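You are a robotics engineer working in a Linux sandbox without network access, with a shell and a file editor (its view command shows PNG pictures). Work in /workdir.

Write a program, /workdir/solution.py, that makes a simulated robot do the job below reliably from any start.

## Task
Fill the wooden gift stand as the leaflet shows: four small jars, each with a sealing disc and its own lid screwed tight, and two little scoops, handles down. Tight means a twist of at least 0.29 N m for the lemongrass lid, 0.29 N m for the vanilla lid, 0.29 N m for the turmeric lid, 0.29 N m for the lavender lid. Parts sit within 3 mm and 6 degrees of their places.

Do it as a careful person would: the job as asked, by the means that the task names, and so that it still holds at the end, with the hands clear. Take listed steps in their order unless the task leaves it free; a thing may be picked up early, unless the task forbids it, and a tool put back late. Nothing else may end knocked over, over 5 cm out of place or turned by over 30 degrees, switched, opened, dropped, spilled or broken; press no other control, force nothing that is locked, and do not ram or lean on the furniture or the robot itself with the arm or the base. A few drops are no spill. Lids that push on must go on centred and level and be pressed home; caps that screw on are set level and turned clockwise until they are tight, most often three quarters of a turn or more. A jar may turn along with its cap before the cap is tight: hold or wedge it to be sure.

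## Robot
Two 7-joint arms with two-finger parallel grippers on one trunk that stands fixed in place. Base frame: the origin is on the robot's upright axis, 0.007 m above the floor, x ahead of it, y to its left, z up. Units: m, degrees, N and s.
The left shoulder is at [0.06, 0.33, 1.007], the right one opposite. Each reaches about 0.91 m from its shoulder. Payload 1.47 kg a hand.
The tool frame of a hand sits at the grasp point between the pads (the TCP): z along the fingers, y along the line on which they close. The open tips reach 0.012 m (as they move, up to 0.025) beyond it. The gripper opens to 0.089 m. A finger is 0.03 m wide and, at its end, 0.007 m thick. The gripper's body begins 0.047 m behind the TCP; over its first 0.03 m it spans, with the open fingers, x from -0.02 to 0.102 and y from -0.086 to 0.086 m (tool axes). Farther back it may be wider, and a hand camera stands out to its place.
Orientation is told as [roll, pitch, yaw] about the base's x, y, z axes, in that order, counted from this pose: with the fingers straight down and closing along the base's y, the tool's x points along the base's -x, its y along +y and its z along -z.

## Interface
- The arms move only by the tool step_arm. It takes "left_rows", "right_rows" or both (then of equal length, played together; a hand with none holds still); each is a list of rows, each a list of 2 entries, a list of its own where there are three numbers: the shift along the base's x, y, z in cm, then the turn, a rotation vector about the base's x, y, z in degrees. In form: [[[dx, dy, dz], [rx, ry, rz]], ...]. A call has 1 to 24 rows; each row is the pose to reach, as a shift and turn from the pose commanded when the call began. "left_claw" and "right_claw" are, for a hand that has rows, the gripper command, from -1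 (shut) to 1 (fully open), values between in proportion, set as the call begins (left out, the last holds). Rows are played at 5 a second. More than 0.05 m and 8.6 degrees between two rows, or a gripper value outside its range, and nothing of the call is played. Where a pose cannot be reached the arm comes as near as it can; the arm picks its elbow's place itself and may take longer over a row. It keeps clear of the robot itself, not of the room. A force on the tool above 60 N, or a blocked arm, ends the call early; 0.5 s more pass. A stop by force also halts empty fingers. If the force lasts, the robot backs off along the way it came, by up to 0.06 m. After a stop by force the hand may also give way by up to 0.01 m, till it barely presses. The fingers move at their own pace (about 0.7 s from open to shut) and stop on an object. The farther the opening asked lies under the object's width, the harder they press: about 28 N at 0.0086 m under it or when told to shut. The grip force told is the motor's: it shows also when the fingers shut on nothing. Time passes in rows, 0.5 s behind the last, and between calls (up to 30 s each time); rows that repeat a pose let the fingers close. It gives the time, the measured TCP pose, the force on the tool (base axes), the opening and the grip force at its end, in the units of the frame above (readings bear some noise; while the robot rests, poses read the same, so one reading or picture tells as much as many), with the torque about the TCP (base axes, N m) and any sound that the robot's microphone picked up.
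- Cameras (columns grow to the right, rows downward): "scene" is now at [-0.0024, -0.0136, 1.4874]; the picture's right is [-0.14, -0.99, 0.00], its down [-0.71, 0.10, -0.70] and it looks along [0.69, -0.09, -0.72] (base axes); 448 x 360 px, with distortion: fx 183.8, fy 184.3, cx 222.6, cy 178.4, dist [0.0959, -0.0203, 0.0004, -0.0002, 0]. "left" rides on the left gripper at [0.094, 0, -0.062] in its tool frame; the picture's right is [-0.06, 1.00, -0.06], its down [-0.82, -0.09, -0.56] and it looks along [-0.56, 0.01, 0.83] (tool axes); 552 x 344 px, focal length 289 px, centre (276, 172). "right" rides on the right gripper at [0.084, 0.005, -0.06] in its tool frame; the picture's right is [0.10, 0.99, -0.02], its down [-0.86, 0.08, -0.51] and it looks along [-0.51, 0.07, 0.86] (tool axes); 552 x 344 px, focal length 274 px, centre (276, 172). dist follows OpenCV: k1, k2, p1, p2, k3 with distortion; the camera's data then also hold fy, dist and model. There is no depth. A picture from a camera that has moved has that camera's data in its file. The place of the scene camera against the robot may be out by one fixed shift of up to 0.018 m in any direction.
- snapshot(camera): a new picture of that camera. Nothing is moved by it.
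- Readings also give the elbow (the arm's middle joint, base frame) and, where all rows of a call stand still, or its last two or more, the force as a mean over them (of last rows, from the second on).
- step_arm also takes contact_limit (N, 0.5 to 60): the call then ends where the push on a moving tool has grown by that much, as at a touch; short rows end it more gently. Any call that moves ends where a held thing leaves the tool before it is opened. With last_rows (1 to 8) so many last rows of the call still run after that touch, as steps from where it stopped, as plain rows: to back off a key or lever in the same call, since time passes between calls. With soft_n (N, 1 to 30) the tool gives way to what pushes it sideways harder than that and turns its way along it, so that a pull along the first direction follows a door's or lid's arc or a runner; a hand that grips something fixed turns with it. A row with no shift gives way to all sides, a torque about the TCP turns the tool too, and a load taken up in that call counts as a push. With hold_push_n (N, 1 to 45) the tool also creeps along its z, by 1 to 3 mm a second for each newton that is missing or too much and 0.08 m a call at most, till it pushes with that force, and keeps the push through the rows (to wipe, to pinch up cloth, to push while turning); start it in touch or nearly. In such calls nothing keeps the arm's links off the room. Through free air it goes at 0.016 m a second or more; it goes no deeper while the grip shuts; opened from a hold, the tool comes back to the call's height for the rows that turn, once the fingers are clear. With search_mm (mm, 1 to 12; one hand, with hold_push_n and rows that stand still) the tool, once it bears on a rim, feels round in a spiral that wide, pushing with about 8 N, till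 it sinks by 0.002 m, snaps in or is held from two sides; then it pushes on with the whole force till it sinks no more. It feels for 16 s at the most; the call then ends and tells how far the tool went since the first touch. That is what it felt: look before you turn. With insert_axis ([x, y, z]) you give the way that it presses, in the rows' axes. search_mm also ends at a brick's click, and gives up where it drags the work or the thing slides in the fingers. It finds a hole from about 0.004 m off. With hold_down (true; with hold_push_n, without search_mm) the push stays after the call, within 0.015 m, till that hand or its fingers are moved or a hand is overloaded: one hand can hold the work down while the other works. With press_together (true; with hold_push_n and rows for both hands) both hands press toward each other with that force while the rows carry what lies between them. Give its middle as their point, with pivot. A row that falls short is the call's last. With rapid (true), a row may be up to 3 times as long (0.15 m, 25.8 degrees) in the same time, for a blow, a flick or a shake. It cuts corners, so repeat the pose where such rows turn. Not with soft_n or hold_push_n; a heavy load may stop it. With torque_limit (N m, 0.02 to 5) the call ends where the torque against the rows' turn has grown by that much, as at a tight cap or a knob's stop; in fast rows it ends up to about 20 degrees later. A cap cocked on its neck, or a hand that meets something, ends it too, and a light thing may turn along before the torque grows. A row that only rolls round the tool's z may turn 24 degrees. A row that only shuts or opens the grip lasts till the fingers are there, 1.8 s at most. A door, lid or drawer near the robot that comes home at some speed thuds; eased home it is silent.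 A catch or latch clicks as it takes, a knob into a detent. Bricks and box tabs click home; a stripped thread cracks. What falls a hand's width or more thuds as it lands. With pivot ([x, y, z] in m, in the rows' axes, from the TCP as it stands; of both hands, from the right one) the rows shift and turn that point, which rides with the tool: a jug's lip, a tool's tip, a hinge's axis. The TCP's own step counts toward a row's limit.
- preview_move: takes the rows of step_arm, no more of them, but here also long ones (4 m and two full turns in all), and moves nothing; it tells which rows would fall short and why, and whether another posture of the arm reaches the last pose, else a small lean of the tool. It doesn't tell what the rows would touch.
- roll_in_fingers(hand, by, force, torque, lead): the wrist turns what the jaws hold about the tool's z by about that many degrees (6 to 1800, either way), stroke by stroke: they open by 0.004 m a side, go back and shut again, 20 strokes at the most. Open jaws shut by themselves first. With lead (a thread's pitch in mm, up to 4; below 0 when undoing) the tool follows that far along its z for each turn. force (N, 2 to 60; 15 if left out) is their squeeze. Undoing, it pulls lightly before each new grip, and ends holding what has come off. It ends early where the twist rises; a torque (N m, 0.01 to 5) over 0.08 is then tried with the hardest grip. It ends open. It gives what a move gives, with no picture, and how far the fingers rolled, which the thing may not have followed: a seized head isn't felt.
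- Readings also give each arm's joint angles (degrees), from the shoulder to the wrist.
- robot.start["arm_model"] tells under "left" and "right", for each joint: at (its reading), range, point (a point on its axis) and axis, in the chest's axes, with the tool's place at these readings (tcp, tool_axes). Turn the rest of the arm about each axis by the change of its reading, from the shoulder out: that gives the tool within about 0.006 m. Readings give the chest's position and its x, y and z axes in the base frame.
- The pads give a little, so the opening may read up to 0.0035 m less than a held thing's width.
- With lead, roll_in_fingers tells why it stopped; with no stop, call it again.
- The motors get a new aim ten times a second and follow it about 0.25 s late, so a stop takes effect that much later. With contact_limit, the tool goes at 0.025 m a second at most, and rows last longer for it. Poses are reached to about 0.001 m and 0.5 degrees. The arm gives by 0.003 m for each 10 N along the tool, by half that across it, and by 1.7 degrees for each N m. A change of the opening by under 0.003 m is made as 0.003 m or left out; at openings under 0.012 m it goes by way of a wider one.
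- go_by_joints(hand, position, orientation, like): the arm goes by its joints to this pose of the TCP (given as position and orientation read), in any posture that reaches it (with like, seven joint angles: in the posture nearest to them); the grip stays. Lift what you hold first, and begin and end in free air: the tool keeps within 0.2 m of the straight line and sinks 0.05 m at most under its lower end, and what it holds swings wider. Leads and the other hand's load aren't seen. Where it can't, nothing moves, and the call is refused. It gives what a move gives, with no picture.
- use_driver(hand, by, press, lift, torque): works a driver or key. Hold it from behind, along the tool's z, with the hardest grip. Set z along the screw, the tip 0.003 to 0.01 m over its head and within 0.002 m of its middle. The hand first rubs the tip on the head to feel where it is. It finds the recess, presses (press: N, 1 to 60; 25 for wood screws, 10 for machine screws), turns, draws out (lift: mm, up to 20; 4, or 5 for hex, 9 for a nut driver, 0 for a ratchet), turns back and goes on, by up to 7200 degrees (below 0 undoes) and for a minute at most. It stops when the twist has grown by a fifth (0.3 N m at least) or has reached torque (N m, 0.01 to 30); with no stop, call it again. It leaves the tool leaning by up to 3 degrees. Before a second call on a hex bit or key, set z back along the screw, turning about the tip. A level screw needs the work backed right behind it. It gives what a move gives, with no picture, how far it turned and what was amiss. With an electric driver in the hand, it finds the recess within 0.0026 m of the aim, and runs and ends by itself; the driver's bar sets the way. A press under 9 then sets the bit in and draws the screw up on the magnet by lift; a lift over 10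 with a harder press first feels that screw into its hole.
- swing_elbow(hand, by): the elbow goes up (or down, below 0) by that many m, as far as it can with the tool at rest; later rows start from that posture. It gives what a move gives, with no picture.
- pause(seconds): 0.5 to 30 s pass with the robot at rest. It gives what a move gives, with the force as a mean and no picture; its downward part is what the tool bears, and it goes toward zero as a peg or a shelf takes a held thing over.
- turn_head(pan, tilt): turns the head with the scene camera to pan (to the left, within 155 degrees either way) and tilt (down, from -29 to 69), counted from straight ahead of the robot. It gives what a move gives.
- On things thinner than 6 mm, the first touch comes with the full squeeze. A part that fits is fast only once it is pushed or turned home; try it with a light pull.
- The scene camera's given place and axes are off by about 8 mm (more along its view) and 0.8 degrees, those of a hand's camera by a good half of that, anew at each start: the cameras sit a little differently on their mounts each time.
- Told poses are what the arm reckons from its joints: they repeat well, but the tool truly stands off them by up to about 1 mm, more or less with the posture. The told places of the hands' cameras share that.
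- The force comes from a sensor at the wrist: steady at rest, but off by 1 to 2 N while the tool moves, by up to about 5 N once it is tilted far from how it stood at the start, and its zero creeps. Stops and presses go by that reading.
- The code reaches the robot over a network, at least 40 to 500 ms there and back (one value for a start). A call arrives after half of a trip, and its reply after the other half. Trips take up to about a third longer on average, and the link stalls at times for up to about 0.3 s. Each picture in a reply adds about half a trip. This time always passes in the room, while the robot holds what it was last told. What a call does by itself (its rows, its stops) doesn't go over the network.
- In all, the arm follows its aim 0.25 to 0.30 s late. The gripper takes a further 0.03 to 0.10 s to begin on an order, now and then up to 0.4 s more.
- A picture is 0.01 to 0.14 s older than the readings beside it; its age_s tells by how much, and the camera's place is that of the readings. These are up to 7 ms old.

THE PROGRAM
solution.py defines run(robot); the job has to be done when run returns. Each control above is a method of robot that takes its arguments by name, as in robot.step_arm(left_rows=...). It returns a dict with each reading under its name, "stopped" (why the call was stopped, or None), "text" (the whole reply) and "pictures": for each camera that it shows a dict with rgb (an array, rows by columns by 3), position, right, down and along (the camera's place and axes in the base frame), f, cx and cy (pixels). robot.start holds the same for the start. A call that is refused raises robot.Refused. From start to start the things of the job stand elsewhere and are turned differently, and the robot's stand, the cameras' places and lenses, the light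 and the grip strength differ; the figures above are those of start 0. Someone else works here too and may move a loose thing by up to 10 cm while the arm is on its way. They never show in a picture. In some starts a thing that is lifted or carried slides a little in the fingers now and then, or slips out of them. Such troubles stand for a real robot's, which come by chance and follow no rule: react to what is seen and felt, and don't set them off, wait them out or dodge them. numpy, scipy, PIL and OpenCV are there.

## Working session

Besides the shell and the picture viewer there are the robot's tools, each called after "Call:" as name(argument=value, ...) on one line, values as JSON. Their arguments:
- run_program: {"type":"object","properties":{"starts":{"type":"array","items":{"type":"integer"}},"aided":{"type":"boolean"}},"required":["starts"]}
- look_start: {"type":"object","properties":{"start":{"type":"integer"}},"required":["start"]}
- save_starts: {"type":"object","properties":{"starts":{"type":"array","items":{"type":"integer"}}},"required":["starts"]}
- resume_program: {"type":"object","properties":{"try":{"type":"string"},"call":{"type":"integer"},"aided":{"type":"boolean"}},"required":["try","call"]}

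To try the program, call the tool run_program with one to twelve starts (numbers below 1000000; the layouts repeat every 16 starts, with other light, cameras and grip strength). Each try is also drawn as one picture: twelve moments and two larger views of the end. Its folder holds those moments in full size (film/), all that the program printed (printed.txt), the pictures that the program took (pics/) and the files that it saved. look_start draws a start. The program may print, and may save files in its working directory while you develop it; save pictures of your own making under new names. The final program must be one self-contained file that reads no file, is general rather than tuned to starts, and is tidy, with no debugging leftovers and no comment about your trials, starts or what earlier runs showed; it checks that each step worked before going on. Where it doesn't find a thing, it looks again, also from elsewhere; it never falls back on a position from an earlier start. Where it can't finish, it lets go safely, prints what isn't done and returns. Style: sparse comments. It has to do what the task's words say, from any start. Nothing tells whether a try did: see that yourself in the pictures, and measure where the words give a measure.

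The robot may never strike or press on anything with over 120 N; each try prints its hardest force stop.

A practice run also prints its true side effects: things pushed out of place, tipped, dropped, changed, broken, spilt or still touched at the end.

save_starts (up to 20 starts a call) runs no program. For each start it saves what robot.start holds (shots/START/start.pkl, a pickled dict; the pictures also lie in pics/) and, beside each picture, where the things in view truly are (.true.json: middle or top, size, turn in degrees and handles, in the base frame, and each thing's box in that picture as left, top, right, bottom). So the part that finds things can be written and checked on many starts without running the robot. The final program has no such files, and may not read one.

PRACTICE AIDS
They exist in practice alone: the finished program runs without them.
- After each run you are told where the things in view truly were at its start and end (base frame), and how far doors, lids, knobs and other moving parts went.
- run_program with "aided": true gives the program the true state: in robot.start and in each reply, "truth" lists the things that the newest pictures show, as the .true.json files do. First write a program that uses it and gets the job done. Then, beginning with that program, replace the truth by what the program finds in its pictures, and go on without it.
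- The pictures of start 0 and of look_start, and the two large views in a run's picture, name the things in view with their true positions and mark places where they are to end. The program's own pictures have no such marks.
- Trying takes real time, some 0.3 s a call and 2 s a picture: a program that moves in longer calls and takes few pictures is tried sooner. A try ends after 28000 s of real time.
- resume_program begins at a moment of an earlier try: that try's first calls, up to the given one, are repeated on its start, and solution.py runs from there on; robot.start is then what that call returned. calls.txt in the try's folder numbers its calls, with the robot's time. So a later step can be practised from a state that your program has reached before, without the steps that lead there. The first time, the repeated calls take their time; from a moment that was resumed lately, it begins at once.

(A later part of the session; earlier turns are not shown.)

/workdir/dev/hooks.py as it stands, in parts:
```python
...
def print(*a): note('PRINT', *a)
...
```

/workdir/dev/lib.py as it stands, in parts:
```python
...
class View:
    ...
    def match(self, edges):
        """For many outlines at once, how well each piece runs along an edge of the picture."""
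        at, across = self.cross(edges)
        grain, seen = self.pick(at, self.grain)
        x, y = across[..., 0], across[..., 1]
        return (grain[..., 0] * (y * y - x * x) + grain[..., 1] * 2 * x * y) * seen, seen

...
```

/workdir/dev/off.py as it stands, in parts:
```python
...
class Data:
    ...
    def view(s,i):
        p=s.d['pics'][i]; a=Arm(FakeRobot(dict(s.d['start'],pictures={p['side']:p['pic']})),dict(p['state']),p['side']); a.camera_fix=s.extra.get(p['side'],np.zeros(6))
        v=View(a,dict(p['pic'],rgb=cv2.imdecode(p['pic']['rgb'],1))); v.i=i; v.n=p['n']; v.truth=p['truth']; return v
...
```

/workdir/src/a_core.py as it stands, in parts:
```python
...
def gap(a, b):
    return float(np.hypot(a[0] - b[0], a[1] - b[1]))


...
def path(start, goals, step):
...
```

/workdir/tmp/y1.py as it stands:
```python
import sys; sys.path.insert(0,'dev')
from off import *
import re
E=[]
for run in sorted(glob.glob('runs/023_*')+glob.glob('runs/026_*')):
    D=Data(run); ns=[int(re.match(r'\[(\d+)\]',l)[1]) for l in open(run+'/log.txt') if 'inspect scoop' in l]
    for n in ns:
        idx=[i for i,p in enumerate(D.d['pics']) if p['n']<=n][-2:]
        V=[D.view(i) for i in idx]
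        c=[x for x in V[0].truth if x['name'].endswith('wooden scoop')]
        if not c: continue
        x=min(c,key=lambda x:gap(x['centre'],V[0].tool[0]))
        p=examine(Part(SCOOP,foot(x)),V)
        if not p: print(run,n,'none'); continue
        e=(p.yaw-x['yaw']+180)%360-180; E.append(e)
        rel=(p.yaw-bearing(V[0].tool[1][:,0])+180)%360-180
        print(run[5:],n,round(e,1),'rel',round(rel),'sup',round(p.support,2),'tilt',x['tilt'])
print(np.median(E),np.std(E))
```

View /workdir/runs/030_start2019/film.png

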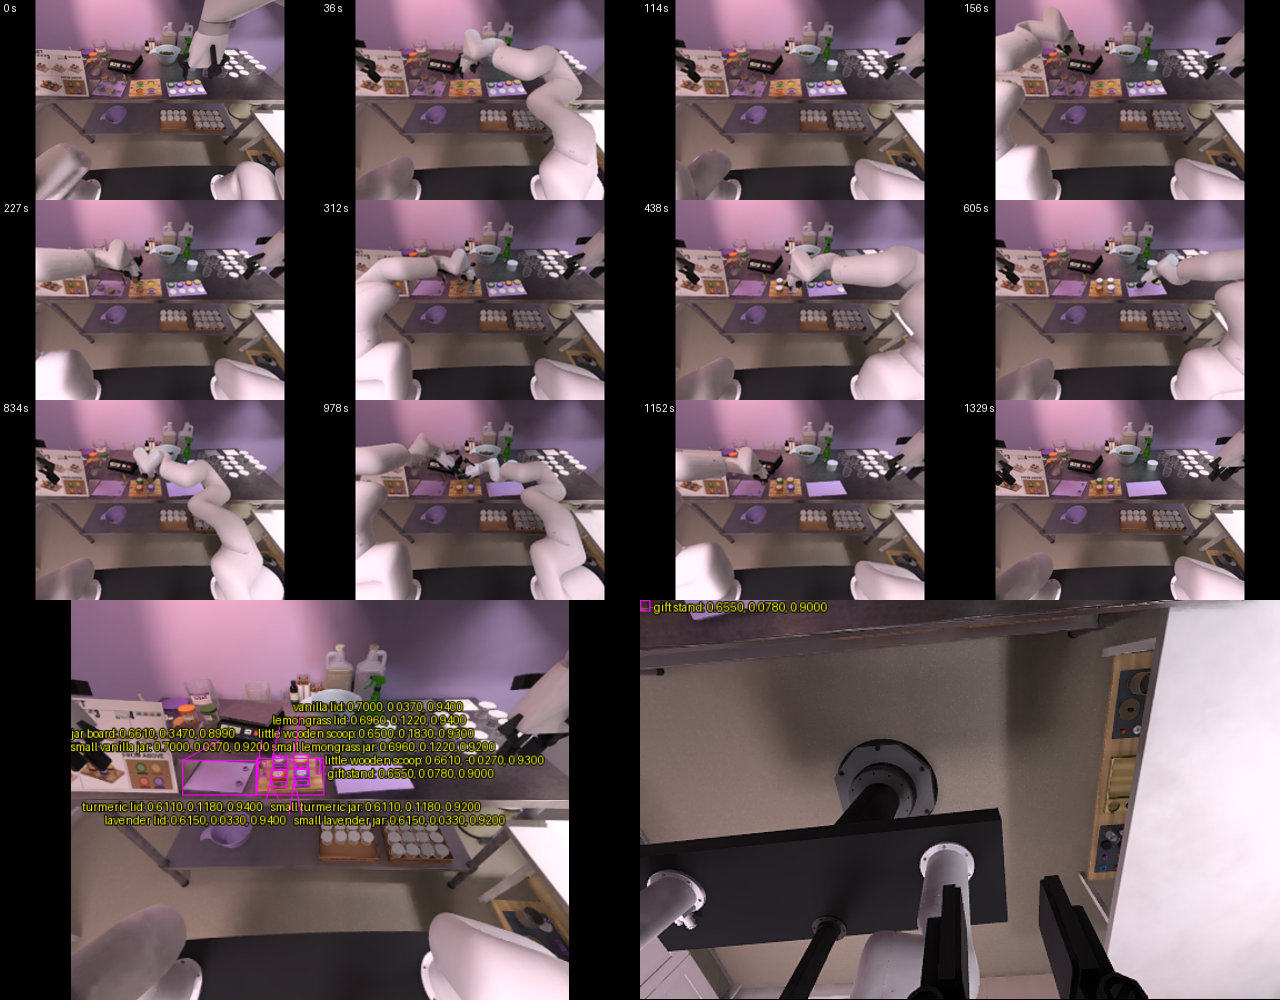

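```bash
cd /workdir && ls runs/030_start2019/pics | tail -60 | tr '\n' ' '; echo; cat dev/off.py; cat dev/hooks.py; cat build.sh
```

```text
646_left.json 646_left.png 648_left.json 648_left.png 651_left.json 651_left.png 653_left.json 653_left.png 659_left.json 659_left.png 661_left.json 661_left.png 670_left.json 670_left.png 672_left.json 672_left.png 675_right.json 675_right.png 677_right.json 677_right.png 685_right.json 685_right.png 687_right.json 687_right.png 690_right.json 690_right.png 692_right.json 692_right.png 701_right.json 701_right.png 703_right.json 703_right.png 706_left.json 706_left.png 708_left.json 708_left.png 713_left.json 713_left.png 715_left.json 715_left.png 724_left.json 724_left.png 726_left.json 726_left.png 729_left.json 729_left.png 731_left.json 731_left.png 748_left.json 748_left.png 750_left.json 750_left.png 753_left.json 753_left.png 755_left.json 755_left.png 763_left.json 763_left.png 765_left.json 765_left.png 
import pickle,sys,glob,importlib,numpy as np,cv2
sys.path.insert(0,'/workdir/dev')
from lib import *
import lib
np.set_printoptions(precision=4,suppress=True,linewidth=200)
class FakeRobot:
    def __init__(s,start): s.start=start
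class Data:
        s.path=path; d=s.d=pickle.load(open(path+'/data.pkl','rb')); s.extra=d['extra'] or {}; s.tags=s.extra.get('tags')
        if 'stand' in s.extra: s.stand=Stand(*s.extra['stand'])
        s.truth=d['pics'][0]['truth']; s.known=d['known']
    def view(s,i):
        p=s.d['pics'][i]; a=Arm(FakeRobot(dict(s.d['start'],pictures={p['side']:p['pic']})),dict(p['state']),p['side']); a.camera_fix=s.extra.get(p['side'],np.zeros(6))
        v=View(a,dict(p['pic'],rgb=cv2.imdecode(p['pic']['rgb'],1))); v.i=i; v.n=p['n']; v.truth=p['truth']; return v
    def views(s,pref): return [s.view(i) for i,t in enumerate(s.tags) if t.startswith(pref)]
    def things(s,key): return [x for x in s.truth if key(x['name'])]
def foot(x): return np.array([*x['centre'][:2],x['foot_top_z'][0]])
def img(v): return np.ascontiguousarray(np.clip(v.rgb,0,255).astype(np.uint8)[...,::-1])
def tile(ims,cols,out,sc=1):
    ims=[cv2.resize(i,None,fx=sc,fy=sc,interpolation=cv2.INTER_CUBIC if sc>1 else cv2.INTER_AREA) for i in ims]
    H=max(i.shape[0] for i in ims);W=max(i.shape[1] for i in ims)
    ims=[np.pad(i,((0,H-i.shape[0]),(0,W-i.shape[1]),(0,0))) for i in ims]
    while len(ims)%cols: ims.append(ims[0]*0)
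    cv2.imwrite(out,np.vstack([np.hstack(ims[i:i+cols]) for i in range(0,len(ims),cols)]))
def crop(v,point,half,size,im=None):
    c=v.project(point); r=half*v.focal/np.linalg.norm(point-v.place); k=size/2/r
    M=np.array([[k,0,size/2-k*c[0]],[0,k,size/2-k*c[1]]])
    out=cv2.warpAffine(img(v) if im is None else im,M,(size,size),flags=cv2.INTER_CUBIC)
    return out,(lambda P: (v.project(P)@M[:,:2].T+M[:,2]))
def draw(im,pts,col,closed=True): cv2.polylines(im,[np.round(pts*16).astype(np.int32)],closed,col,1,cv2.LINE_AA,4)
RUNS=['runs/011_start4']+[f'runs/012_start{s}' for s in (0,2,3,5,6,7,9,10,11,12,13,14)]


# ---------------------------------------------------------------- development only
import pickle, time, traceback
np.set_printoptions(precision=4, suppress=True, linewidth=200)
_LOG = open('log.txt', 'w'); _CALLS = open('mycalls.txt', 'w'); _W = None; EXTRA = {}
def note(*a):
    s = ' '.join(f'{x:.4f}' if isinstance(x, (float, np.floating)) else str(x) for x in a)
    for f in (_LOG, _CALLS): f.write(f'[{_W.n if _W else 0}] {s}\n'); f.flush()
class _Wrap:
    def __init__(s, r):
        s.r = r; s.Refused = r.Refused; s.start = dict(r.start); s.truth = s.start.pop('truth', None) or []; s.n = 0; s.state = {k: v for k, v in s.start.items() if k != 'pictures'}; s.pics = []
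        s.known = {}
        for t in s.truth: s.known[t['name']] = t
    def __getattr__(s, name):
        f = getattr(s.r, name)
        def g(**kw):
            o = f(**kw); s.n += 1
            t = o.pop('truth', None)
            if t:
                s.truth = t
                for x in t: s.known[x['name']] = x
            s.state.update({k: v for k, v in o.items() if k not in ('pictures', 'text')})
            if name == 'snapshot':
                p = o['pictures'][kw['camera']]
                s.pics.append(dict(n=s.n, side=kw['camera'], state=dict(s.state), truth=s.truth, pic=dict(p, rgb=cv2.imencode('.png', p['rgb'])[1])))
                _CALLS.write(f'{s.n} snap {kw["camera"]} #{len(s.pics)-1}\n')
            elif name != 'preview_move':
                h = kw.get('hand') or ('left' if 'left_rows' in kw else 'right'); l = s.state
                near = min(s.truth, key=lambda x: np.linalg.norm(np.array(x['centre']) - l[h + '_position'] + [0, 0, .02]), default=None)
                tr = f"{near['name'][-10:]} {near['centre']} y{near['yaw']:.0f} t{near['tilt']}" if near and np.linalg.norm(np.array(near['centre']) - l[h + '_position']) < .08 else ''
                opts = {k: (len(v) if k.endswith('rows') else np.round(v, 3).tolist()) for k, v in kw.items() if k not in ('hand', 'pivot', 'insert_axis')}
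                snd = [x for x in o['text'].split('\n') if not x.startswith(('left', 'right', 'chest', 'head', 'clock', 'stopped', 'stops so far', 'hardest press'))]
                _CALLS.write(f"{s.n} {l['clock']} {h[0]} {'' if name == 'step_arm' else name} {list(opts.values())} {l[h+'_position']} {l[h+'_orientation']} F{l[h+'_contact_force']} T{l[h+'_wrist_torque'][2]} w{l[h+'_grip_width']}/{l[h+'_gripper_force']} q{[round(q) for q in l[h+'_joint angles']]} {tr} {(o['stopped'] or '')[11:90]} {snd or ''}\n")
                if snd: note('SOUND', snd)
                if o['stopped'] and 'as much as was asked' not in o['stopped']: note('STOP', o['stopped'][:110])
            _CALLS.flush()
            return o
        return g
def true_err(name, foot):
    name = str(name); name = 'jar' if name == 'closed jar' else name
    c = [x for x in (_W.truth if _W else []) if x['name'].endswith(name) and not x['name'].startswith(('glass', 'shea', 'flour'))]
    if not c: return ''
    x = min(c, key=lambda x: gap(x['centre'], foot))
    return f"ERR {np.round(1000*(np.array(foot)-[*x['centre'][:2], x['foot_top_z'][name=='stand']]),1)} t{x['tilt']} {x['name'].replace('small ','')[:4]}"
def true_yaws(foot):
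    return ' '.join(f"{x['name'][-3:]}{x['yaw']:.0f}" for x in _W.truth if gap(x['centre'], foot) < .01 and x['name'][-3:] in ('jar', 'lid'))
KINDS = dict(JAR=JAR, DISC=DISC, LID=LID, CLOSED_JAR=CLOSED_JAR, SCOOP=SCOOP)
class _P(pickle.Pickler):
    def persistent_id(s, o):
        if o is _W: return '_W'
        if isinstance(o, Kind): return next(k for k, v in KINDS.items() if v is o)
        if isinstance(o, type) and globals().get(o.__name__) is o and o.__module__ == Kind.__module__: return o.__name__
class _U(pickle.Unpickler):
    def persistent_load(s, k): return globals()[k]
def checkpoint(job, name):
    note('==', name)
    with open(f'ck_{_W.n}.pkl', 'wb') as f: _P(f).dump((job, EXTRA))
def restore(run, n):
    job, extra = _U(open(f'/workdir/runs/{run}/ck_{n}.pkl', 'rb')).load(); EXTRA.update(extra)
    _W.start = pickle.load(open(f'/workdir/runs/{run}/data.pkl', 'rb'))['start']; _W.n = n
    _W.state.update({k: v for k, v in job.arms['left'].readings.items() if k not in ('pictures', 'text')})
    return job
_run = run
def print(*a): note('PRINT', *a)
def run(robot):
    global _W
    _W = _Wrap(robot); t = time.time()
    try: (globals().get('dev_run') or _run)(_W)
    except Exception: note('CRASH', traceback.format_exc()); print('CRASH')
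    finally:
        note('END real', round(time.time() - t), 'cpu', round(time.process_time()), 'pics', len(_W.pics))
        pickle.dump(dict(start={k: v for k, v in _W.start.items() if k != 'pictures'}, pics=_W.pics, known=_W.known, extra=globals().get('EXTRA')), open('data.pkl', 'wb'))
#!/bin/bash
# build.sh final | build.sh dev [extra.py]
cd /workdir
if [ "$1" = final ]; then cat src/*.py | grep -v '#DBG' > solution.py; else cat src/*.py dev/hooks.py $2 > solution.py; fi
(cat src/*.py; printf '\nEXTRA={}\ndef note(*a): pass\ndef true_err(*a): return ""\ntrue_yaws=checkpoint=true_err\n') > dev/lib.py
python3 -m py_compile solution.py
```

```bash
cd /workdir && cat src/b_vision.py; sed -n 1,140p src/a_core.py
```

```text
class View:
    """A picture from a hand's camera."""

    def __init__(self, arm, picture):
        self.arm, self.tool = arm, arm.pose
        self.rgb = picture["rgb"].astype(np.float32)
        self.told_place = np.array(picture["position"], float)
        self.told_axes = np.stack([picture["right"], picture["down"], picture["along"]], 1)
        self.focal, self.centre = picture["f"], np.array([picture["cx"], picture["cy"]])
        self.correct(arm.camera_fix)
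        self.free = np.ones(self.rgb.shape[:2], np.uint8)
        for spans in finger_boxes(arm.opening):
            self.hide(self.tool[0] + np.array(list(product(*spans))) @ self.tool[1].T)

    def correct(self, fix):
        self.place = self.told_place + self.told_axes @ fix[:3]
        self.axes = self.told_axes @ turn(fix[3:])

    def hide(self, corners):
        outline = cv2.convexHull(np.round(self.project(corners)).astype(np.int32))
        self.free = self.free.copy()
        cv2.fillConvexPoly(self.free, outline, 0)
        cv2.polylines(self.free, [outline], True, 0, 7)

    def project(self, points):
        local = (points - self.place) @ self.axes
        pixels = self.centre + self.focal * local[..., :2] / np.maximum(local[..., 2:], 0.005)
        return np.clip(pixels, -5000, 5000)

    def pick(self, pixels, image):
        at = pixels.astype(np.float32)
        values = cv2.remap(image, at, None, cv2.INTER_LINEAR, borderMode=cv2.BORDER_REPLICATE)
        return values, cv2.remap(self.free, at, None, cv2.INTER_NEAREST) > 0

    def sample(self, points):
        """Colours at a grid of points, and which of the points are in view."""
        return self.pick(self.project(points), self.rgb)

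    def cross(self, edges):
        """Where short pieces of edge appear, and the way across each."""
        start, end = np.moveaxis(self.project(edges), -2, 0)
        across = (end - start)[..., ::-1] * [1, -1]
        return start, across / (np.linalg.norm(across, axis=-1, keepdims=True) + 1e-9)

    @cached_property
    def grain(self):
        return np.stack(edge_field(self.rgb), -1)

    def match(self, edges):
        """For many outlines at once, how well each piece runs along an edge of the picture."""
        at, across = self.cross(edges)
        grain, seen = self.pick(at, self.grain)
        x, y = across[..., 0], across[..., 1]
        return (grain[..., 0] * (y * y - x * x) + grain[..., 1] * 2 * x * y) * seen, seen

    def trace(self, edges, reach, lit):
        """The picture's edge next to each piece. With lit, only edges that are lighter on the left."""
        at, across = self.cross(edges)
        reach = max(reach * self.focal / np.linalg.norm(edges[:, 0].mean(0) - self.place), 1.2)
        offsets = np.arange(-reach - 2, reach + 2.01, 0.125)
        colours, seen = self.pick(at[:, None] + across[:, None] * offsets[:, None], self.rgb)
        slope = gaussian_filter1d(8 * colours, 4, axis=1, order=1, mode="nearest")
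        slope = gaussian_filter1d(slope, 0.7, axis=0)
        strength = np.linalg.norm(slope, axis=-1)
        crest = (strength >= np.roll(strength, 1, 1)) & (strength > np.roll(strength, -1, 1))
        merit = strength * crest * (abs(offsets) <= reach) * np.exp(-0.5 * (offsets / reach) ** 2)
        if lit:
            merit *= slope.sum(-1) > 0
        good = seen.all(1) & (merit.max(1) > 2)
        return good, (at + across * offsets[merit.argmax(1), None])[good], across[good]


def edge_field(rgb):
    """The doubled direction of the edge at each pixel, of length 1 where it is distinct."""
    log = cv2.GaussianBlur(np.log(rgb + 12), (0, 0), 0.8)
    a, b = np.gradient(log, axis=(0, 1))
    weight = 1 / ((a * a + b * b).sum(-1) + 0.04 ** 2)
    return (a * a - b * b).sum(-1) * weight, 2 * (a * b).sum(-1) * weight


def spokes(axis=UP, count=72):
    turns = np.linspace(0, 2 * np.pi, count, endpoint=False)
    return np.stack([np.cos(turns), np.sin(turns), 0 * turns], 1) @ align(UP, axis).T


def polar(centre, radii, axis=UP):
    return centre + spokes(axis)[:, None] * np.asarray(radii)[None, :, None]


def colour_of(view, centre, inner, outer, axis=UP):
    colours, seen = view.sample(polar(centre, np.linspace(inner, outer, 6), axis))
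    return np.median(colours[seen], 0) if seen.mean() > 0.3 else None


def tint(rgb):
    """Red against green, yellow against blue, and brightness."""
    red, green, blue = np.log(np.asarray(rgb) + 6.0)
    return np.array([red - green, (red + green) / 2 - blue, (red + green) / 2])


class Plan:
    """A view redrawn as from straight above on a level plane, a millimetre to the pixel."""

    def __init__(self, view, centre, half):
        steps = np.arange(-round(half * 1000), round(half * 1000) + 1) / 1000
        x, y = np.meshgrid(steps, steps, indexing="ij")
        self.points = centre + np.stack([x, y, 0 * x], -1)
        colours, seen = view.sample(self.points)
        self.seen = cv2.erode(seen.astype(np.float32), np.ones((3, 3)))
        self.edges = [self.seen * part for part in edge_field(colours)]

    def rings(self, radius, width=0.8):
        """For each pixel, how much of a circle of this radius about it runs along edges."""
        steps = np.arange(-int(radius * 1000) - 4, int(radius * 1000) + 5)
        x, y = np.meshgrid(steps, steps, indexing="ij")
        band = np.exp(-0.5 * ((np.hypot(x, y) - radius * 1000) / width) ** 2)
        band /= band.sum()
        twice = 2 * np.arctan2(y, x)

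        def spread(image, kernel):
            return cv2.filter2D(image, -1, kernel.astype(np.float32), borderType=cv2.BORDER_CONSTANT)

        score = spread(self.edges[0], band * np.cos(twice)) + spread(self.edges[1], band * np.sin(twice))
        return score / np.maximum(spread(self.seen, band), 0.7)

    def peaks(self, score, least, apart):
        score, found = score.copy(), []
        while len(found) < 14 and score.max() > least:
            i, j = np.unravel_index(score.argmax(), score.shape)
            found.append(self.points[i, j])
            cv2.circle(score, (int(j), int(i)), apart, 0, -1)
        return found


def circle(centre, radius, count=72):
    """Pieces of edge, each a point and a point just beyond it; the inside is on their left."""
    out = spokes(UP, count)
    return centre + np.stack([out * radius, out * radius + 0.001 * np.cross(UP, out)], 1)


def line(a, b, count):
    points = np.linspace(a, b, count + 2)[1:-1]
    return np.stack([points, points + 0.001 * unit(b - a)], 1)


def fit(views, outline, slack, reach, lit=False):
    """Shifts a model until its edges lie on those in the views.

    outline(change) gives the edges; slack tells how far each entry of change may be out.
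    Returns the change and the share of the edges that was found."""
    slack = np.array(slack, float)
    x = np.zeros(len(slack))

    def misses(x):
        edges = outline(x * slack)
        return np.concatenate([((view.project(edges[good, 0]) - found) * across).sum(1)
                               for view, (good, found, across) in zip(views, traces)])

    for within, spread in ((reach, 1.5), (max(reach * 0.6, 0.0012), 0.7), (0.0012, 0.4)):
        traces = [view.trace(outline(x * slack), within, lit) for view in views]
        if sum(good.sum() for good, _, _ in traces) < 16:
            return x * slack, 0.0
        x = least_squares(lambda x: np.r_[misses(x), 0.4 * x], x, loss="cauchy", f_scale=spread,
                          max_nfev=25).x
    return x * slack, float((abs(misses(x)) < 0.8).sum() / sum(len(good) for good, _, _ in traces))
"""Fills the gift stand in the leaflet's order: jars, sealing discs, lids, scoops."""
from contextlib import contextmanager
from copy import copy
from dataclasses import dataclass, field, replace
from functools import cached_property, lru_cache, partial
from itertools import chain, permutations, product, takewhile

import cv2
import numpy as np
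from scipy.ndimage import gaussian_filter1d, maximum_filter
from scipy.optimize import least_squares, linear_sum_assignment
from scipy.spatial.distance import cdist
from scipy.spatial.transform import Rotation

UP = np.array([0.0, 0.0, 1.0])
SIDES = ("left", "right")
FLAVOURS = ("lemongrass", "vanilla", "turmeric", "lavender")


@dataclass(frozen=True, eq=False)
class Kind:
    """A sort of round part. Lengths are in metres, heights counted from its foot."""
    name: str
    radius: float
    height: float
    circles: tuple  # height and radius of the edges that show from above
    coloured: tuple  # height, inner and outer radius of the ring that gives its tint
    clear_enough: float  # the share of its edges that a picture has to show
    seat: float  # where its foot ends, above the stand's top
    grasp: tuple  # height of the pads' lowest corner, and of their middle above that
    opening: float
    squeeze: float = 0.0
    landing: float = 0.0  # how far above its seat it is let go or begins to turn
    entry: float = 0.012  # how much higher it stops when it misses the way in

    def __str__(self):
        return self.name


JAR = Kind("jar", 0.027, 0.046, ((0.0444, 0.0257), (0.034, 0.0234)), (0.034, 0.006, 0.017), 0.48,
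           seat=-0.012, grasp=(0.018, 0.012), opening=0.067)
DISC = Kind("disc", 0.025, 0.0092, ((0.009, 0.0252),), (0.009, 0.019, 0.023), 0.78,
            seat=0.0258, grasp=(0.0025, 0.0034), opening=0.060, squeeze=0.049, landing=0.0045, entry=0.007)
LID = Kind("lid", 0.0285, 0.013, ((0.0135, 0.0177), (0.0126, 0.0284)), (0.013, 0.020, 0.026), 0.65,
           seat=0.025, grasp=(0.002, 0.007), opening=0.067, landing=0.0043, entry=0.0045)
CLOSED_JAR = Kind("closed jar", 0.0285, 0.050, ((0.0505, 0.0177), (0.0496, 0.0284)), (0.050, 0.020, 0.026), 0.65,
                  seat=-0.012, grasp=(0.038, 0.007), opening=0.067)
SCOOP = Kind("scoop", 0.0095, 0.070, ((0.057, 0.00773),), (0.054, 0.002, 0.007), 0.66,
             seat=-0.014, grasp=(0.03, 0.014), opening=0.033)

FILLING_HEIGHT, PATTERN_STEP = 0.0338, 0.0003
SCOOP_SLANT = 1.39
STAND_HALF, STAND_HEIGHT = np.array([0.12, 0.09]), 0.018
POCKETS, POCKET_RADIUS = list(product((-0.0425, 0.0425), repeat=2)), 0.0276
DOT_RADIUS, DOT_DEPTH = 0.020, 0.0115
HOLES, HOLE_RADIUS = [(-0.105, 0.0), (0.105, 0.0)], 0.008
LEAFLET_WIDTH, LEAFLET_DEPTH, LEAFLET_HEIGHT = 0.42, 0.186, 0.265
BOARD_HEIGHT = 0.008
WORKTOP_GUESS, WORKTOP_RISES = 0.9, np.arange(-0.03, 0.031, 0.006)

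# Tints under neutral light, with the stand's wood as the measure of brightness.
WOOD = np.array([0.18, 0.38, 0.0])
PAINTS = dict(zip(FLAVOURS, [(-0.42, 0.52, -0.5), (0.12, 0.83, 0.1), (0.6, 1.2, -0.2), (0.28, -0.4, -0.5)]))
SCRUBS = dict(zip(FLAVOURS, [(0.13, 0.59, -0.7), (0.24, 0.43, -0.3), (0.49, 0.88, -0.4), (0.24, -0.03, -0.6)]))
PALETTES = {JAR: SCRUBS, LID: PAINTS}
TINT_WEIGHTS = np.array([1.0, 0.5, 0.2])

TRIES, STEP_TRIES = 3, 5
EASY, HEMMED_IN = 8, 20  # burdens of a grasp
THREAD_TURN, TWIST_STROKE, SCOOP_STROKE = 410, 20, 60
TIGHT_TWIST = 0.42  # N m: the 0.29 that is asked, and room for the sensors' noise
MOST_TWIST = 0.9
SUPPLIES = {"left": (JAR, SCOOP), "right": (DISC, LID)}
SURVEY_SPOTS = ((0, 0.27), (-0.09, 0.2), (0.09, 0.2), (0.09, 0.36), (-0.09, 0.36), (0, 0.46), (0, 0.08), (0, -0.05))
SETUP_VIEWS = ((0.11, 0.28, 0, 30, 0), (-0.11, 0.28, 0, 30, 0), (0, 0.25, 0, 50, 0), (0, 0.24, 25, 30, 25),
               (0, 0.26, 0, 10, 95), (0, 0.23, 0, 5, 0), (0, 0.24, -25, 30, -25), (0, 0.26, 0, 10, -95))

SPARE_HEIGHT = 0.012  # kept free under whatever is carried
FULL_OPENING, CLASP_OPENING, CLASP_APPROACH = 0.089, 0.07, 0.055
ARM_GIVE = 0.0007  # m for each newton of downward push
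UPPER_ARM, FOREARM, WRIST_OFFSET, HAND_LENGTH = 0.2977, 0.351, 0.076, 0.2468


class Trouble(Exception):
    """A step did not work."""


def unit(v):
    return v / max(np.linalg.norm(v), 1e-9)


def flat(v):
    return np.array([v[0], v[1], 0.0])


def gap(a, b):
    return float(np.hypot(a[0] - b[0], a[1] - b[1]))


def heading(yaw):
    return np.array([np.cos(np.radians(yaw)), np.sin(np.radians(yaw)), 0.0])


def bearing(v):
    return float(np.degrees(np.arctan2(v[1], v[0])))


def angle(a, b):
    return float(np.degrees(np.arccos(np.clip(unit(a) @ unit(b), -1, 1))))


def turn(rotvec):
    return Rotation.from_rotvec(rotvec, degrees=True).as_matrix()


def rotvec(R):
    return Rotation.from_matrix(R).as_rotvec(degrees=True)


def align(a, b):
    return turn(unit(np.cross(a, b)) * angle(a, b))


def attitude(yaw, tilt, spin=0.0):
    """Tool axes with the fingers leaning by tilt toward yaw, the camera on that side."""
    return Rotation.from_euler("ZYZ", [yaw, -tilt, spin], degrees=True).as_matrix() * [1, -1, -1]


def between(a, b, share):
    return a[0] + (b[0] - a[0]) * share, turn(rotvec(b[1] @ a[1].T) * share) @ a[1]


def raised(pose, by):
    return pose[0] + by * UP, pose[1]


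def levelled(pose, other):
    return raised(pose, other[0][2] - pose[0][2])
```

```bash
cd /workdir && cat runs/030_start2019/pics/701_right.json; echo; cat > tmp/y2.py <<'E'
import json,cv2,numpy as np
R='runs/030_start2019/pics/'
ims=[]
for n,P in [('670_left',(.661,-.027,.957)),('672_left',(.661,-.027,.957)),('675_right',(.661,-.027,.957)),('677_right',(.661,-.027,.957)),('685_right',(.661,-.027,.957)),('687_right',(.661,-.027,.957)),('690_right',(.661,-.027,.957)),('692_right',(.661,-.027,.957)),('701_right',(.661,-.027,.957)),('703_right',(.661,-.027,.957)),('763_left',(.650,.183,.957)),('765_left',(.650,.183,.957))]:
    j=json.load(open(R+n+'.json')); im=cv2.imread(R+n+'.png')
    d=np.array(P)-j['position']; l=np.array([d@j['right'],d@j['down'],d@j['along']])
    c=np.array([j['cx'],j['cy']])+j['f']*l[:2]/l[2]; r=0.03*j['f']/l[2]; k=150/r
    M=np.array([[k,0,150-k*c[0]],[0,k,150-k*c[1]]])
    o=cv2.warpAffine(im,M,(300,300),flags=cv2.INTER_CUBIC); cv2.putText(o,n,(2,14),0,.5,(0,255,255)); ims.append(o)
    print(n,np.round(d,3),round(np.degrees(np.arctan2(d[1],d[0]))))
cv2.imwrite('tmp/sc2019.png',np.vstack([np.hstack(ims[i:i+4]) for i in range(0,12,4)]))
E
python3 tmp/y2.py
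```

```text
{"position": [0.708, 0.0133, 1.1036], "right": [0.4815, -0.876, -0.0266], "down": [-0.8646, -0.4797, 0.1497], "along": [-0.1439, -0.049, -0.9884], "f": 243.3, "cx": 276.0, "cy": 172.0, "age_s": 0.038}
670_left [-0.044  0.026 -0.141] 150
672_left [-0.    -0.001 -0.157] -121
675_right [-0.     0.001 -0.158] 99
677_right [-0.056 -0.028 -0.141] -154
685_right [-0.045 -0.043 -0.146] -136
687_right [ 0.001  0.001 -0.158] 45
690_right [ 0.001 -0.    -0.158] -10
692_right [-0.043 -0.046 -0.14 ] -133
701_right [-0.047 -0.04  -0.147] -139
703_right [ 0.001 -0.    -0.158] -5
763_left [-0.05  -0.011 -0.141] -168
765_left [-0.     0.    -0.157] 117
```

View /workdir/tmp/sc2019.png

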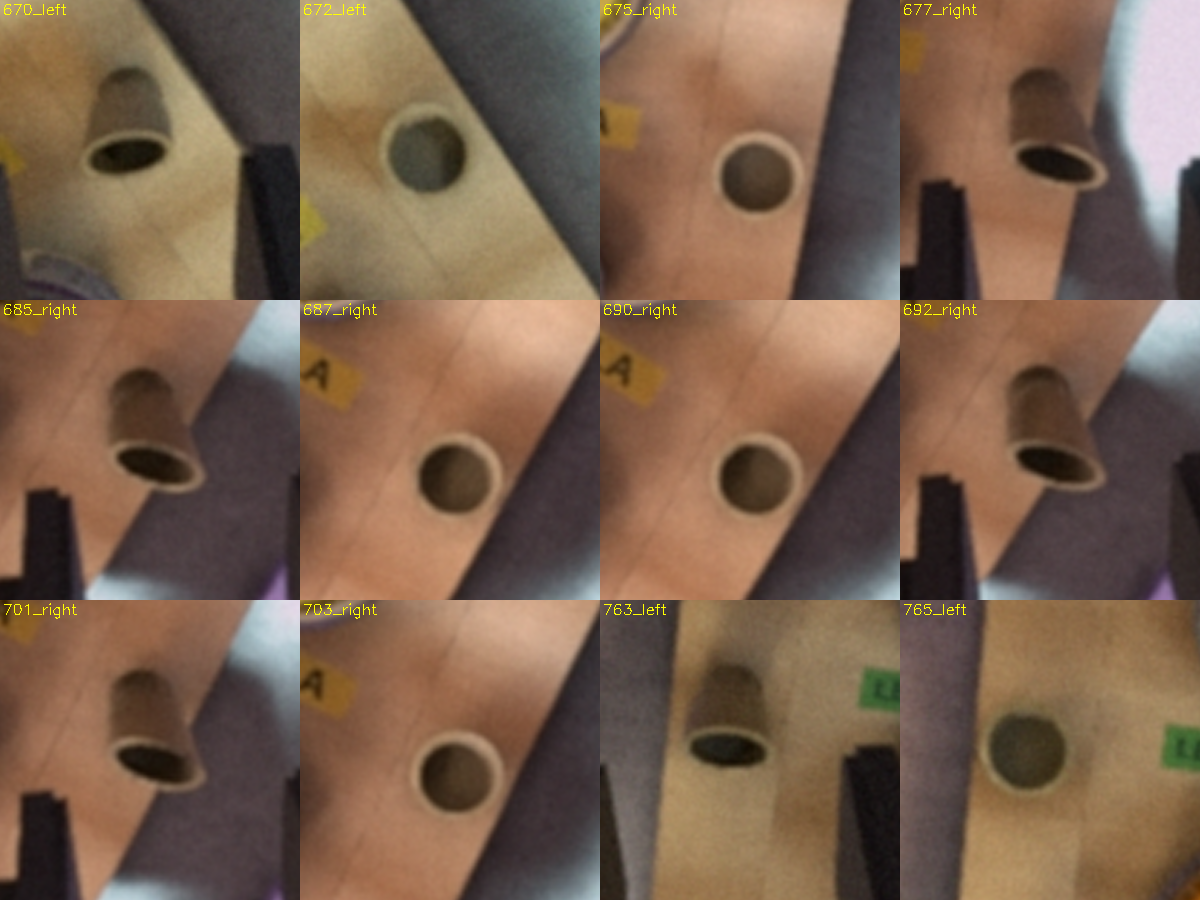

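```bash
cd /workdir && sed -i "s#glob.glob('runs/023_\*')+glob.glob('runs/026_\*')#[r for r in glob.glob('runs/02[3-9]_*') if glob.glob(r+'/data.pkl')]#" tmp/y1.py && timeout 550 python3 tmp/y1.py 2>&1 | sort -k5 -n | cut -c1-80 | awk '{print $1,$3,$5,$7,$9}' | column -c 200
```

```text
bash: column: command not found
```

```bash
cd /workdir && cat src/d_room.py
```

```text
@dataclass(frozen=True)
class Grasp:
    """A way to take a round part, in whatever place it is."""
    arm: Arm
    yaw: float
    tilt: float
    setback: float = 0.0

    def on(self, part):
        corner, touch = part.kind.grasp
        p, R = grasp_pose(corner * UP - self.setback * heading(self.yaw), self.yaw, self.tilt,
                          2 * part.kind.radius, touch)
        lean = align(UP, part.axis)
        return part.foot + lean @ p, lean @ R

    def turned(self, by):
        return replace(self, yaw=self.yaw + by)

    def over(self, part):
        return self.on(replace(part, foot=part.at(part.kind.height - part.kind.grasp[0] + 0.018)))

    def viewing(self, part):
        """The pose that shows the part from nearly straight above, past anything in the fingers."""
        R = attitude(self.yaw, self.tilt)
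        sight = attitude(self.yaw, max(self.tilt - 24, 0))[:, 2]
        return part.top - 0.15 * sight - R @ self.arm.eye, R


@dataclass(frozen=True)
class Clasp:
    """A way to hold a jar's body from the side, with the pads' foremost corner under its lid."""
    arm: Arm
    yaw: float
    tilt: float

    def on(self, jar, back=0.0):
        R = attitude(self.yaw, self.tilt)
        corner = jar.at(0.021 + max(back - 0.03, 0) / 2) + (0.007 - back) * heading(self.yaw)
        return corner - R @ [0.015, 0, tip_reach(2 * JAR.radius)], R


@lru_cache(maxsize=None)
def hands_crowding(yaw, tilt, clasp_tilt):
    """How near a hand on a lid comes to one that clasps the jar with a yaw of zero."""
    jar = Part(CLOSED_JAR, np.zeros(3))
    poses = Grasp(None, yaw, tilt).on(jar), Clasp(None, 0, clasp_tilt).on(jar)
    hands = [hand_points(round(2000 * kind.radius)) for kind in (LID, JAR)]
    girth = hands[0][:, 3:] + hands[1][:, 3]
    apart = cdist(*[p + hand[:, :3] @ R.T for hand, (p, R) in zip(hands, poses)]) - girth
    return crowding(apart.min())


class Body:
    """A forearm and hand in a pose, as points with the room that each needs."""

    def __init__(self, arm, pose, opening, laden=False):
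        wrist, elbow, self.strain = arm.posture(pose)
        hand = hand_points(round(1000 * opening))
        self.points = np.r_[pose[0] + hand[:, :3] @ pose[1].T, np.linspace(wrist, elbow, 6)]
        self.girth = np.r_[hand[:, 3], [0.065] * 6]
        if laden and arm.load:
            load = arm.held(pose)
            rim = np.r_[load.kind.radius * spokes(load.axis, 24), np.zeros((1, 3))]
            self.points = np.r_[self.points, load.at(0.01) + rim, load.at(-SPARE_HEIGHT) + rim]
            self.girth = np.r_[self.girth, np.zeros(2 * len(rim))]

    def distance(self, points):
        return (cdist(points, self.points) - self.girth).min(1)


class Room:
    """What is known of the worktop, and how the hands get about above it."""

    def __init__(self, arms):
        self.arms, self.stand, self.leaflet = arms, None, None
        self.loose, self.vacated, self.tried = [], [], []

    def other(self, arm):
        return next(other for other in self.arms.values() if other is not arm)

    def without(self, part):
        room = copy(self)
        room.loose = [other for other in self.loose if other is not part]
        return room

    def forget(self, part):
        self.loose = self.without(part).loose
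        on_worktop = part.foot[2] < self.stand.table + 1.5 * BOARD_HEIGHT and self.stand.distance(part.foot) > 0.03
        if on_worktop and part.lean < 4 and part.kind is not SCOOP:
            self.vacated.append(part.foot)

    def clearance(self, arm, pose, opening, spare=None, laden=False, also=()):
        """The least room about an arm; what stands at the point spare does not count."""
        body = Body(arm, pose, opening, laden)
        if not np.isfinite(body.strain):
            return -1.0
        points, girth = body.points, body.girth
        if not self.stand:
            return float((points[:, 2] - girth).min()) - WORKTOP_GUESS - 0.1
        boards = points[:, 2] - self.stand.table + np.where(girth > 0, -2, 1) * BOARD_HEIGHT
        distances = [boards, self.stand.distance(points) + 0.004] + [body.distance(points) for body in also]
        distances += [part.distance(points) for part in self.loose + self.stand.parts()
                      if gap(part.foot, pose[0]) < 0.4 and (spare is None or gap(part.foot, spare) > 0.012)]
        if self.leaflet:
            distances += [self.leaflet.distance(points), self.leaflet.back_row_distance(points)]
        return float((np.min(distances, 0) - girth).min())

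    def cost(self, arm, pose, opening, spare=None):
        return arm.strain(pose) + crowding(self.clearance(arm, pose, opening, spare))

    def burden(self, grasp, part):
        arm, opening = grasp.arm, part.kind.opening
        burden = ((grasp.yaw - arm.bearing_of(part.foot)) / 70) ** 2 + ((grasp.tilt - 20) / 20) ** 2
        burden += (part.axis @ heading(grasp.yaw + 90) / 0.08) ** 2
        for pose in (grasp.on(part), grasp.over(part), grasp.viewing(part)):
            if np.isfinite(burden):
                burden += self.cost(arm, pose, opening, part.foot)
        repeats = sum(old.arm is arm and abs(old.yaw - grasp.yaw) <= 10 for old in self.tried)
        return burden + 100 * grasp.setback + 3 * repeats

    def grasps(self, arm, part, tilt, setback=0.0):
        """The burden of each way to face a part."""
        yaws = 10 * (round(arm.bearing_of(part.foot) / 10) + np.arange(-11, 12))
        return {grasp: self.burden(grasp, part) for grasp in (Grasp(arm, yaw, tilt, setback) for yaw in yaws)}

    def plan(self, part, seat):
        """The grasps for taking a part and for putting it home."""
        best, least, without = None, np.inf, self.without(part)
        for arm in sorted(self.arms.values(), key=lambda arm: gap(arm.shoulder, part.foot)):
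            for tilt, setback in product(range(15, 61, 5), (0.0, 0.006) if part.kind is SCOOP else (0.0,)):
                takes, puts = self.grasps(arm, part, tilt, setback), without.grasps(arm, seat, tilt, setback)
                if part.kind is LID:
                    puts = {g: puts[g] + sum(min(puts.get(g.turned(-by), 5), 5) for by in (20, 40, 60)) for g in puts}
                take, put = min(takes, key=takes.get), min(puts, key=puts.get)
                if takes[take] + puts[put] < least:
                    best, least = (take, put), takes[take] + puts[put]
            if least < EASY:
                break
        if not best:
            raise Trouble(f"no hand can get at the {part.kind}")
        self.tried += best
        note("plan", part.kind, part.flavour, best[0].arm.side, best[0].tilt, best[0].yaw, best[1].yaw, best[0].setback, round(least, 1), "clear", round(1000 * self.clearance(best[0].arm, best[0].on(part), part.kind.opening, part.foot), 1))  #DBG
        return best

    def easiest_grasp(self, part, stroke=0.0):
        """The best way to face a part and, if need be, to turn it in its place."""
        burdens, turns = {}, 10 * np.sign(stroke) * np.arange(abs(stroke) / 10 + 1)
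        for arm, tilt in product(self.arms.values(), (20, 30, 40, 50, 55)):
            burdens.update(self.grasps(arm, part, tilt))
        return min(burdens, key=lambda g: max(burdens.get(g.turned(by), np.inf) for by in turns))

    def awkwardness(self, part):
        return max(self.burden(self.easiest_grasp(part), part), EASY)

    def hindrance(self, part):
        """The neighbour that is most worth moving when a part is hemmed in."""
        burden = self.awkwardness(part)
        if burden < HEMMED_IN:
            return None
        efforts = {other: min(self.without(other).awkwardness(part), 100) + self.awkwardness(other) - EASY / 2
                   for other in self.loose if 0 < gap(other.foot, part.foot) < 0.13}
        return min((other for other in efforts if efforts[other] < burden), key=efforts.get, default=None)

    def free_place(self, part):
        """A place that has come free, well away from a part."""
        places = [place for place in self.vacated if all(gap(place, other.foot) > 0.062 for other in self.loose)]
        return min(places, key=lambda place: abs(gap(place, part.foot) - 0.2), default=None)

    def plan_twist(self, jar):
        """A grasp on the lid, how far to lift the jar by it, and the other hand's hold on the jar."""
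        best, least = None, 80
        for arm, other in permutations(self.arms.values()):
            grasps = {}
            for tilt in range(40, 61, 5):
                burdens = self.grasps(arm, jar, tilt)
                grasps.update({g: (burdens[g] + burdens.get(g.turned(-TWIST_STROKE), np.inf)) / 4 for g in burdens})
            for lift, tilt, yaw in product((0.027, 0.035, 0.045, 0.06, 0.08), (60, 65, 70, 75), range(10, 151, 10)):
                clasp, lifted = Clasp(other, -other.outward * yaw, tilt), replace(jar, foot=jar.at(lift))
                burden = 120 * lift + (max(50 - yaw, 0) / 20) ** 2
                burden += sum(self.cost(other, clasp.on(lifted, back), CLASP_OPENING, jar.foot)
                              for back in (0, 0.03, CLASP_APPROACH)) / 2
                for grasp in grasps:
                    cost, facing = burden + grasps[grasp], (grasp.yaw - clasp.yaw) % 360
                    if cost < least and abs(facing - TWIST_STROKE / 2 - 180) <= 60:
                        cost += max(hands_crowding(facing - by, grasp.tilt, tilt)
                                    + arm.strain(grasp.turned(-by).on(lifted)) / 2 for by in (0, TWIST_STROKE))
                        if cost < least:
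                            best, least = (grasp, lift, clasp), cost
        if not best:
            raise Trouble("there is no room for both hands at the jar")
        self.tried += [best[0]] * 2
        note("twistplan", best[0].arm.side, best[0].tilt, best[0].yaw, 1000 * best[1], best[2].tilt, best[2].yaw, round(least, 1))  #DBG
        return best

    def routes(self, arm, goal):
        start = arm.aim
        if not arm.load:
            yield [goal]
        for lift in (0.0, 0.015, 0.03, 0.05, 0.08, 0.12):
            height = max(start[0][2], goal[0][2]) + lift
            yield [raised(pose, height - pose[0][2]) for pose in (start, goal)] + [goal]
        middle = self.stand.centre if self.stand else goal[0]
        for lift, back in product((0.0, 0.04, 0.1), (0.08, 0.16)):
            height = max(start[0][2], goal[0][2], middle[2] + 0.12) + lift
            hub = flat(middle - back * heading(arm.bearing_of(middle))) + height * UP
            turning = [(hub, R) for R in (start[1], attitude(arm.bearing_of(hub), 15), goal[1])]
            for way in (turning[1:2], turning):
                yield [raised(start, lift), *way, raised(goal, lift), goal]

    def detours(self, arm, goal):
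        """Ways by two random poses, for when no plain route is clear."""
        chance = np.random.default_rng(0)
        for spread in np.linspace(0.02, 0.08, 1500):
            ends = [raised(pose, chance.uniform(0, spread)) for pose in (arm.aim, goal)]
            way = []
            for share in np.sort(chance.beta(0.5, 0.5, 2)):
                p, R = between(*ends, share)
                easy = attitude(arm.bearing_of(p) + chance.normal(0, 40), chance.uniform(15, 55))
                way.append((p + spread * chance.normal([-0.5, 0, 0.5]), between((p, R), (p, easy), chance.random())[1]))
            yield [ends[0], *way, ends[1], goal]

    def travel(self, arm, goal, opening=None):
        """Takes a hand to a pose by the first way that is clear."""
        openings, other = {arm.opening, arm.opening if opening is None else opening}, self.other(arm)
        also = [] if other.resting else [Body(other, other.aim, other.opening, laden=True)]

        def room(pose):
            return min(self.clearance(arm, pose, width, laden=True, also=also) for width in openings)

        enough, best, most = min(0.012, room(arm.aim) - 0.001, room(goal) - 0.001), None, -0.5
        for route in chain(self.routes(arm, goal), takewhile(lambda _: most < 0.007, self.detours(arm, goal))):
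            poses = path(arm.aim, route, 0.01)
            if all(room(pose) > most for pose in poses[::8] + poses):
                best, most = route, min(map(room, poses))
            if most >= enough:
                break
        if best and len(best) == 5: note("DETOUR", most, enough)  #DBG
        if most < enough: note("tight route", most, enough)  #DBG
        if not best or most < min(enough, 0.003):
            raise Trouble("there is no clear way for the hand")
        stopped = arm.move(*best, step=0.025 if arm.load else 0.04, opening=opening)
        if stopped:
            raise Trouble(f"the hand was stopped on its way: {stopped}")
        if not arm.reached(goal):
            raise Trouble("the hand fell short of its goal")

    def park(self, arm):
        try:
            if not arm.resting:
                self.travel(arm, arm.rest)
        except Trouble:
            arm.back_off()
            if arm.pose[0][2] < arm.rest[0][2] - 0.15:
                raise
        if not arm.resting or abs(arm.read("joint angles")[2]) > 20:
            arm.unwind()

    def look_at(self, arm, point, distance, yaw, tilt, spin=0.0):
        """A view of point from about this direction, or None if the arm cannot get there."""
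        def pose(veer, lean, more):
            R = attitude(yaw + veer, lean, spin)
            return point - R @ (arm.eye + (distance + more) * arm.gaze), R

        costs = {(veer, lean, more): self.cost(arm, pose(veer, lean, more), FULL_OPENING)
                 + (veer / 20) ** 2 + ((lean - tilt) / 10) ** 2 + 20 * more
                 for veer, lean, more in product(range(-40, 41, 20), range(0, 61, 4), (0, 0.08))}
        choice = min(costs, key=costs.get)
        if not np.isfinite(costs[choice]):
            return None
        self.park(self.other(arm))
        self.travel(arm, pose(*choice))
        if not arm.load and arm.opening < 0.05:
            arm.grip(FULL_OPENING)
        return arm.look()


def crowding(room):
    if room < 0.001:
        return np.inf
    return (max(0.010 - room, 0) / 0.002) ** 2 + (max(0.025 - room, 0) / 0.025) ** 2
```

```bash
cd /workdir && cat > tmp/y3.py <<'E'
import sys; sys.path.insert(0,'dev')
from off import *
import re,os
S=[]
for run in sorted(glob.glob('runs/0[12]*')):
    if not os.path.exists(run+'/data.pkl') or not os.path.exists(run+'/log.txt') or int(run[5:8])<16: continue
    try: D=Data(run)
    except Exception as e: print(run,e); continue
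    if 'left' not in D.extra: continue
    for l in open(run+'/log.txt'):
        if 'inspect scoop' in l or 'take scoop' in l:
            n=int(re.match(r'\[(\d+)\]',l)[1])
            idx=[i for i,p in enumerate(D.d['pics']) if p['n']<=n][-2:]
            if len(idx)<2: continue
            V=[D.view(i) for i in idx]
            c=[x for x in V[0].truth if x['name'].endswith('wooden scoop')]
            if not c: continue
            v=min(V,key=lambda v:v.tool[0][2])
            x=min(c,key=lambda x:min(gap(x['centre'],v.tool[0]) for v in V))
            for v in V: v.arm=None; v.truth=None; v.rgb=v.rgb.astype(np.uint8)
            S.append(dict(run=run[5:],n=n,what='inspect' if 'inspect' in l else 'take',V=V,x=x))
pickle.dump(S,open('tmp/scoops.pkl','wb')); print(len(S))
from collections import Counter
print(Counter((s['run'][:3],s['what']) for s in S))
print(S[0]['x'])
E
timeout 550 python3 tmp/y3.py 2>&1 | tail -8; nproc
```

```text
226
Counter({('023', 'take'): 24, ('023', 'inspect'): 24, ('026', 'take'): 23, ('026', 'inspect'): 23, ('029', 'take'): 22, ('016', 'take'): 21, ('025', 'take'): 19, ('029', 'inspect'): 17, ('020', 'take'): 16, ('020', 'inspect'): 16, ('016', 'inspect'): 11, ('028', 'take'): 5, ('028', 'inspect'): 5})
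{'name': 'little wooden scoop', 'centre': [0.653, 0.08, 0.928], 'size': [0.019, 0.019, 0.07], 'yaw': -167.0, 'tilt': 0, 'foot_top_z': [0.893, 0.963]}
2
```

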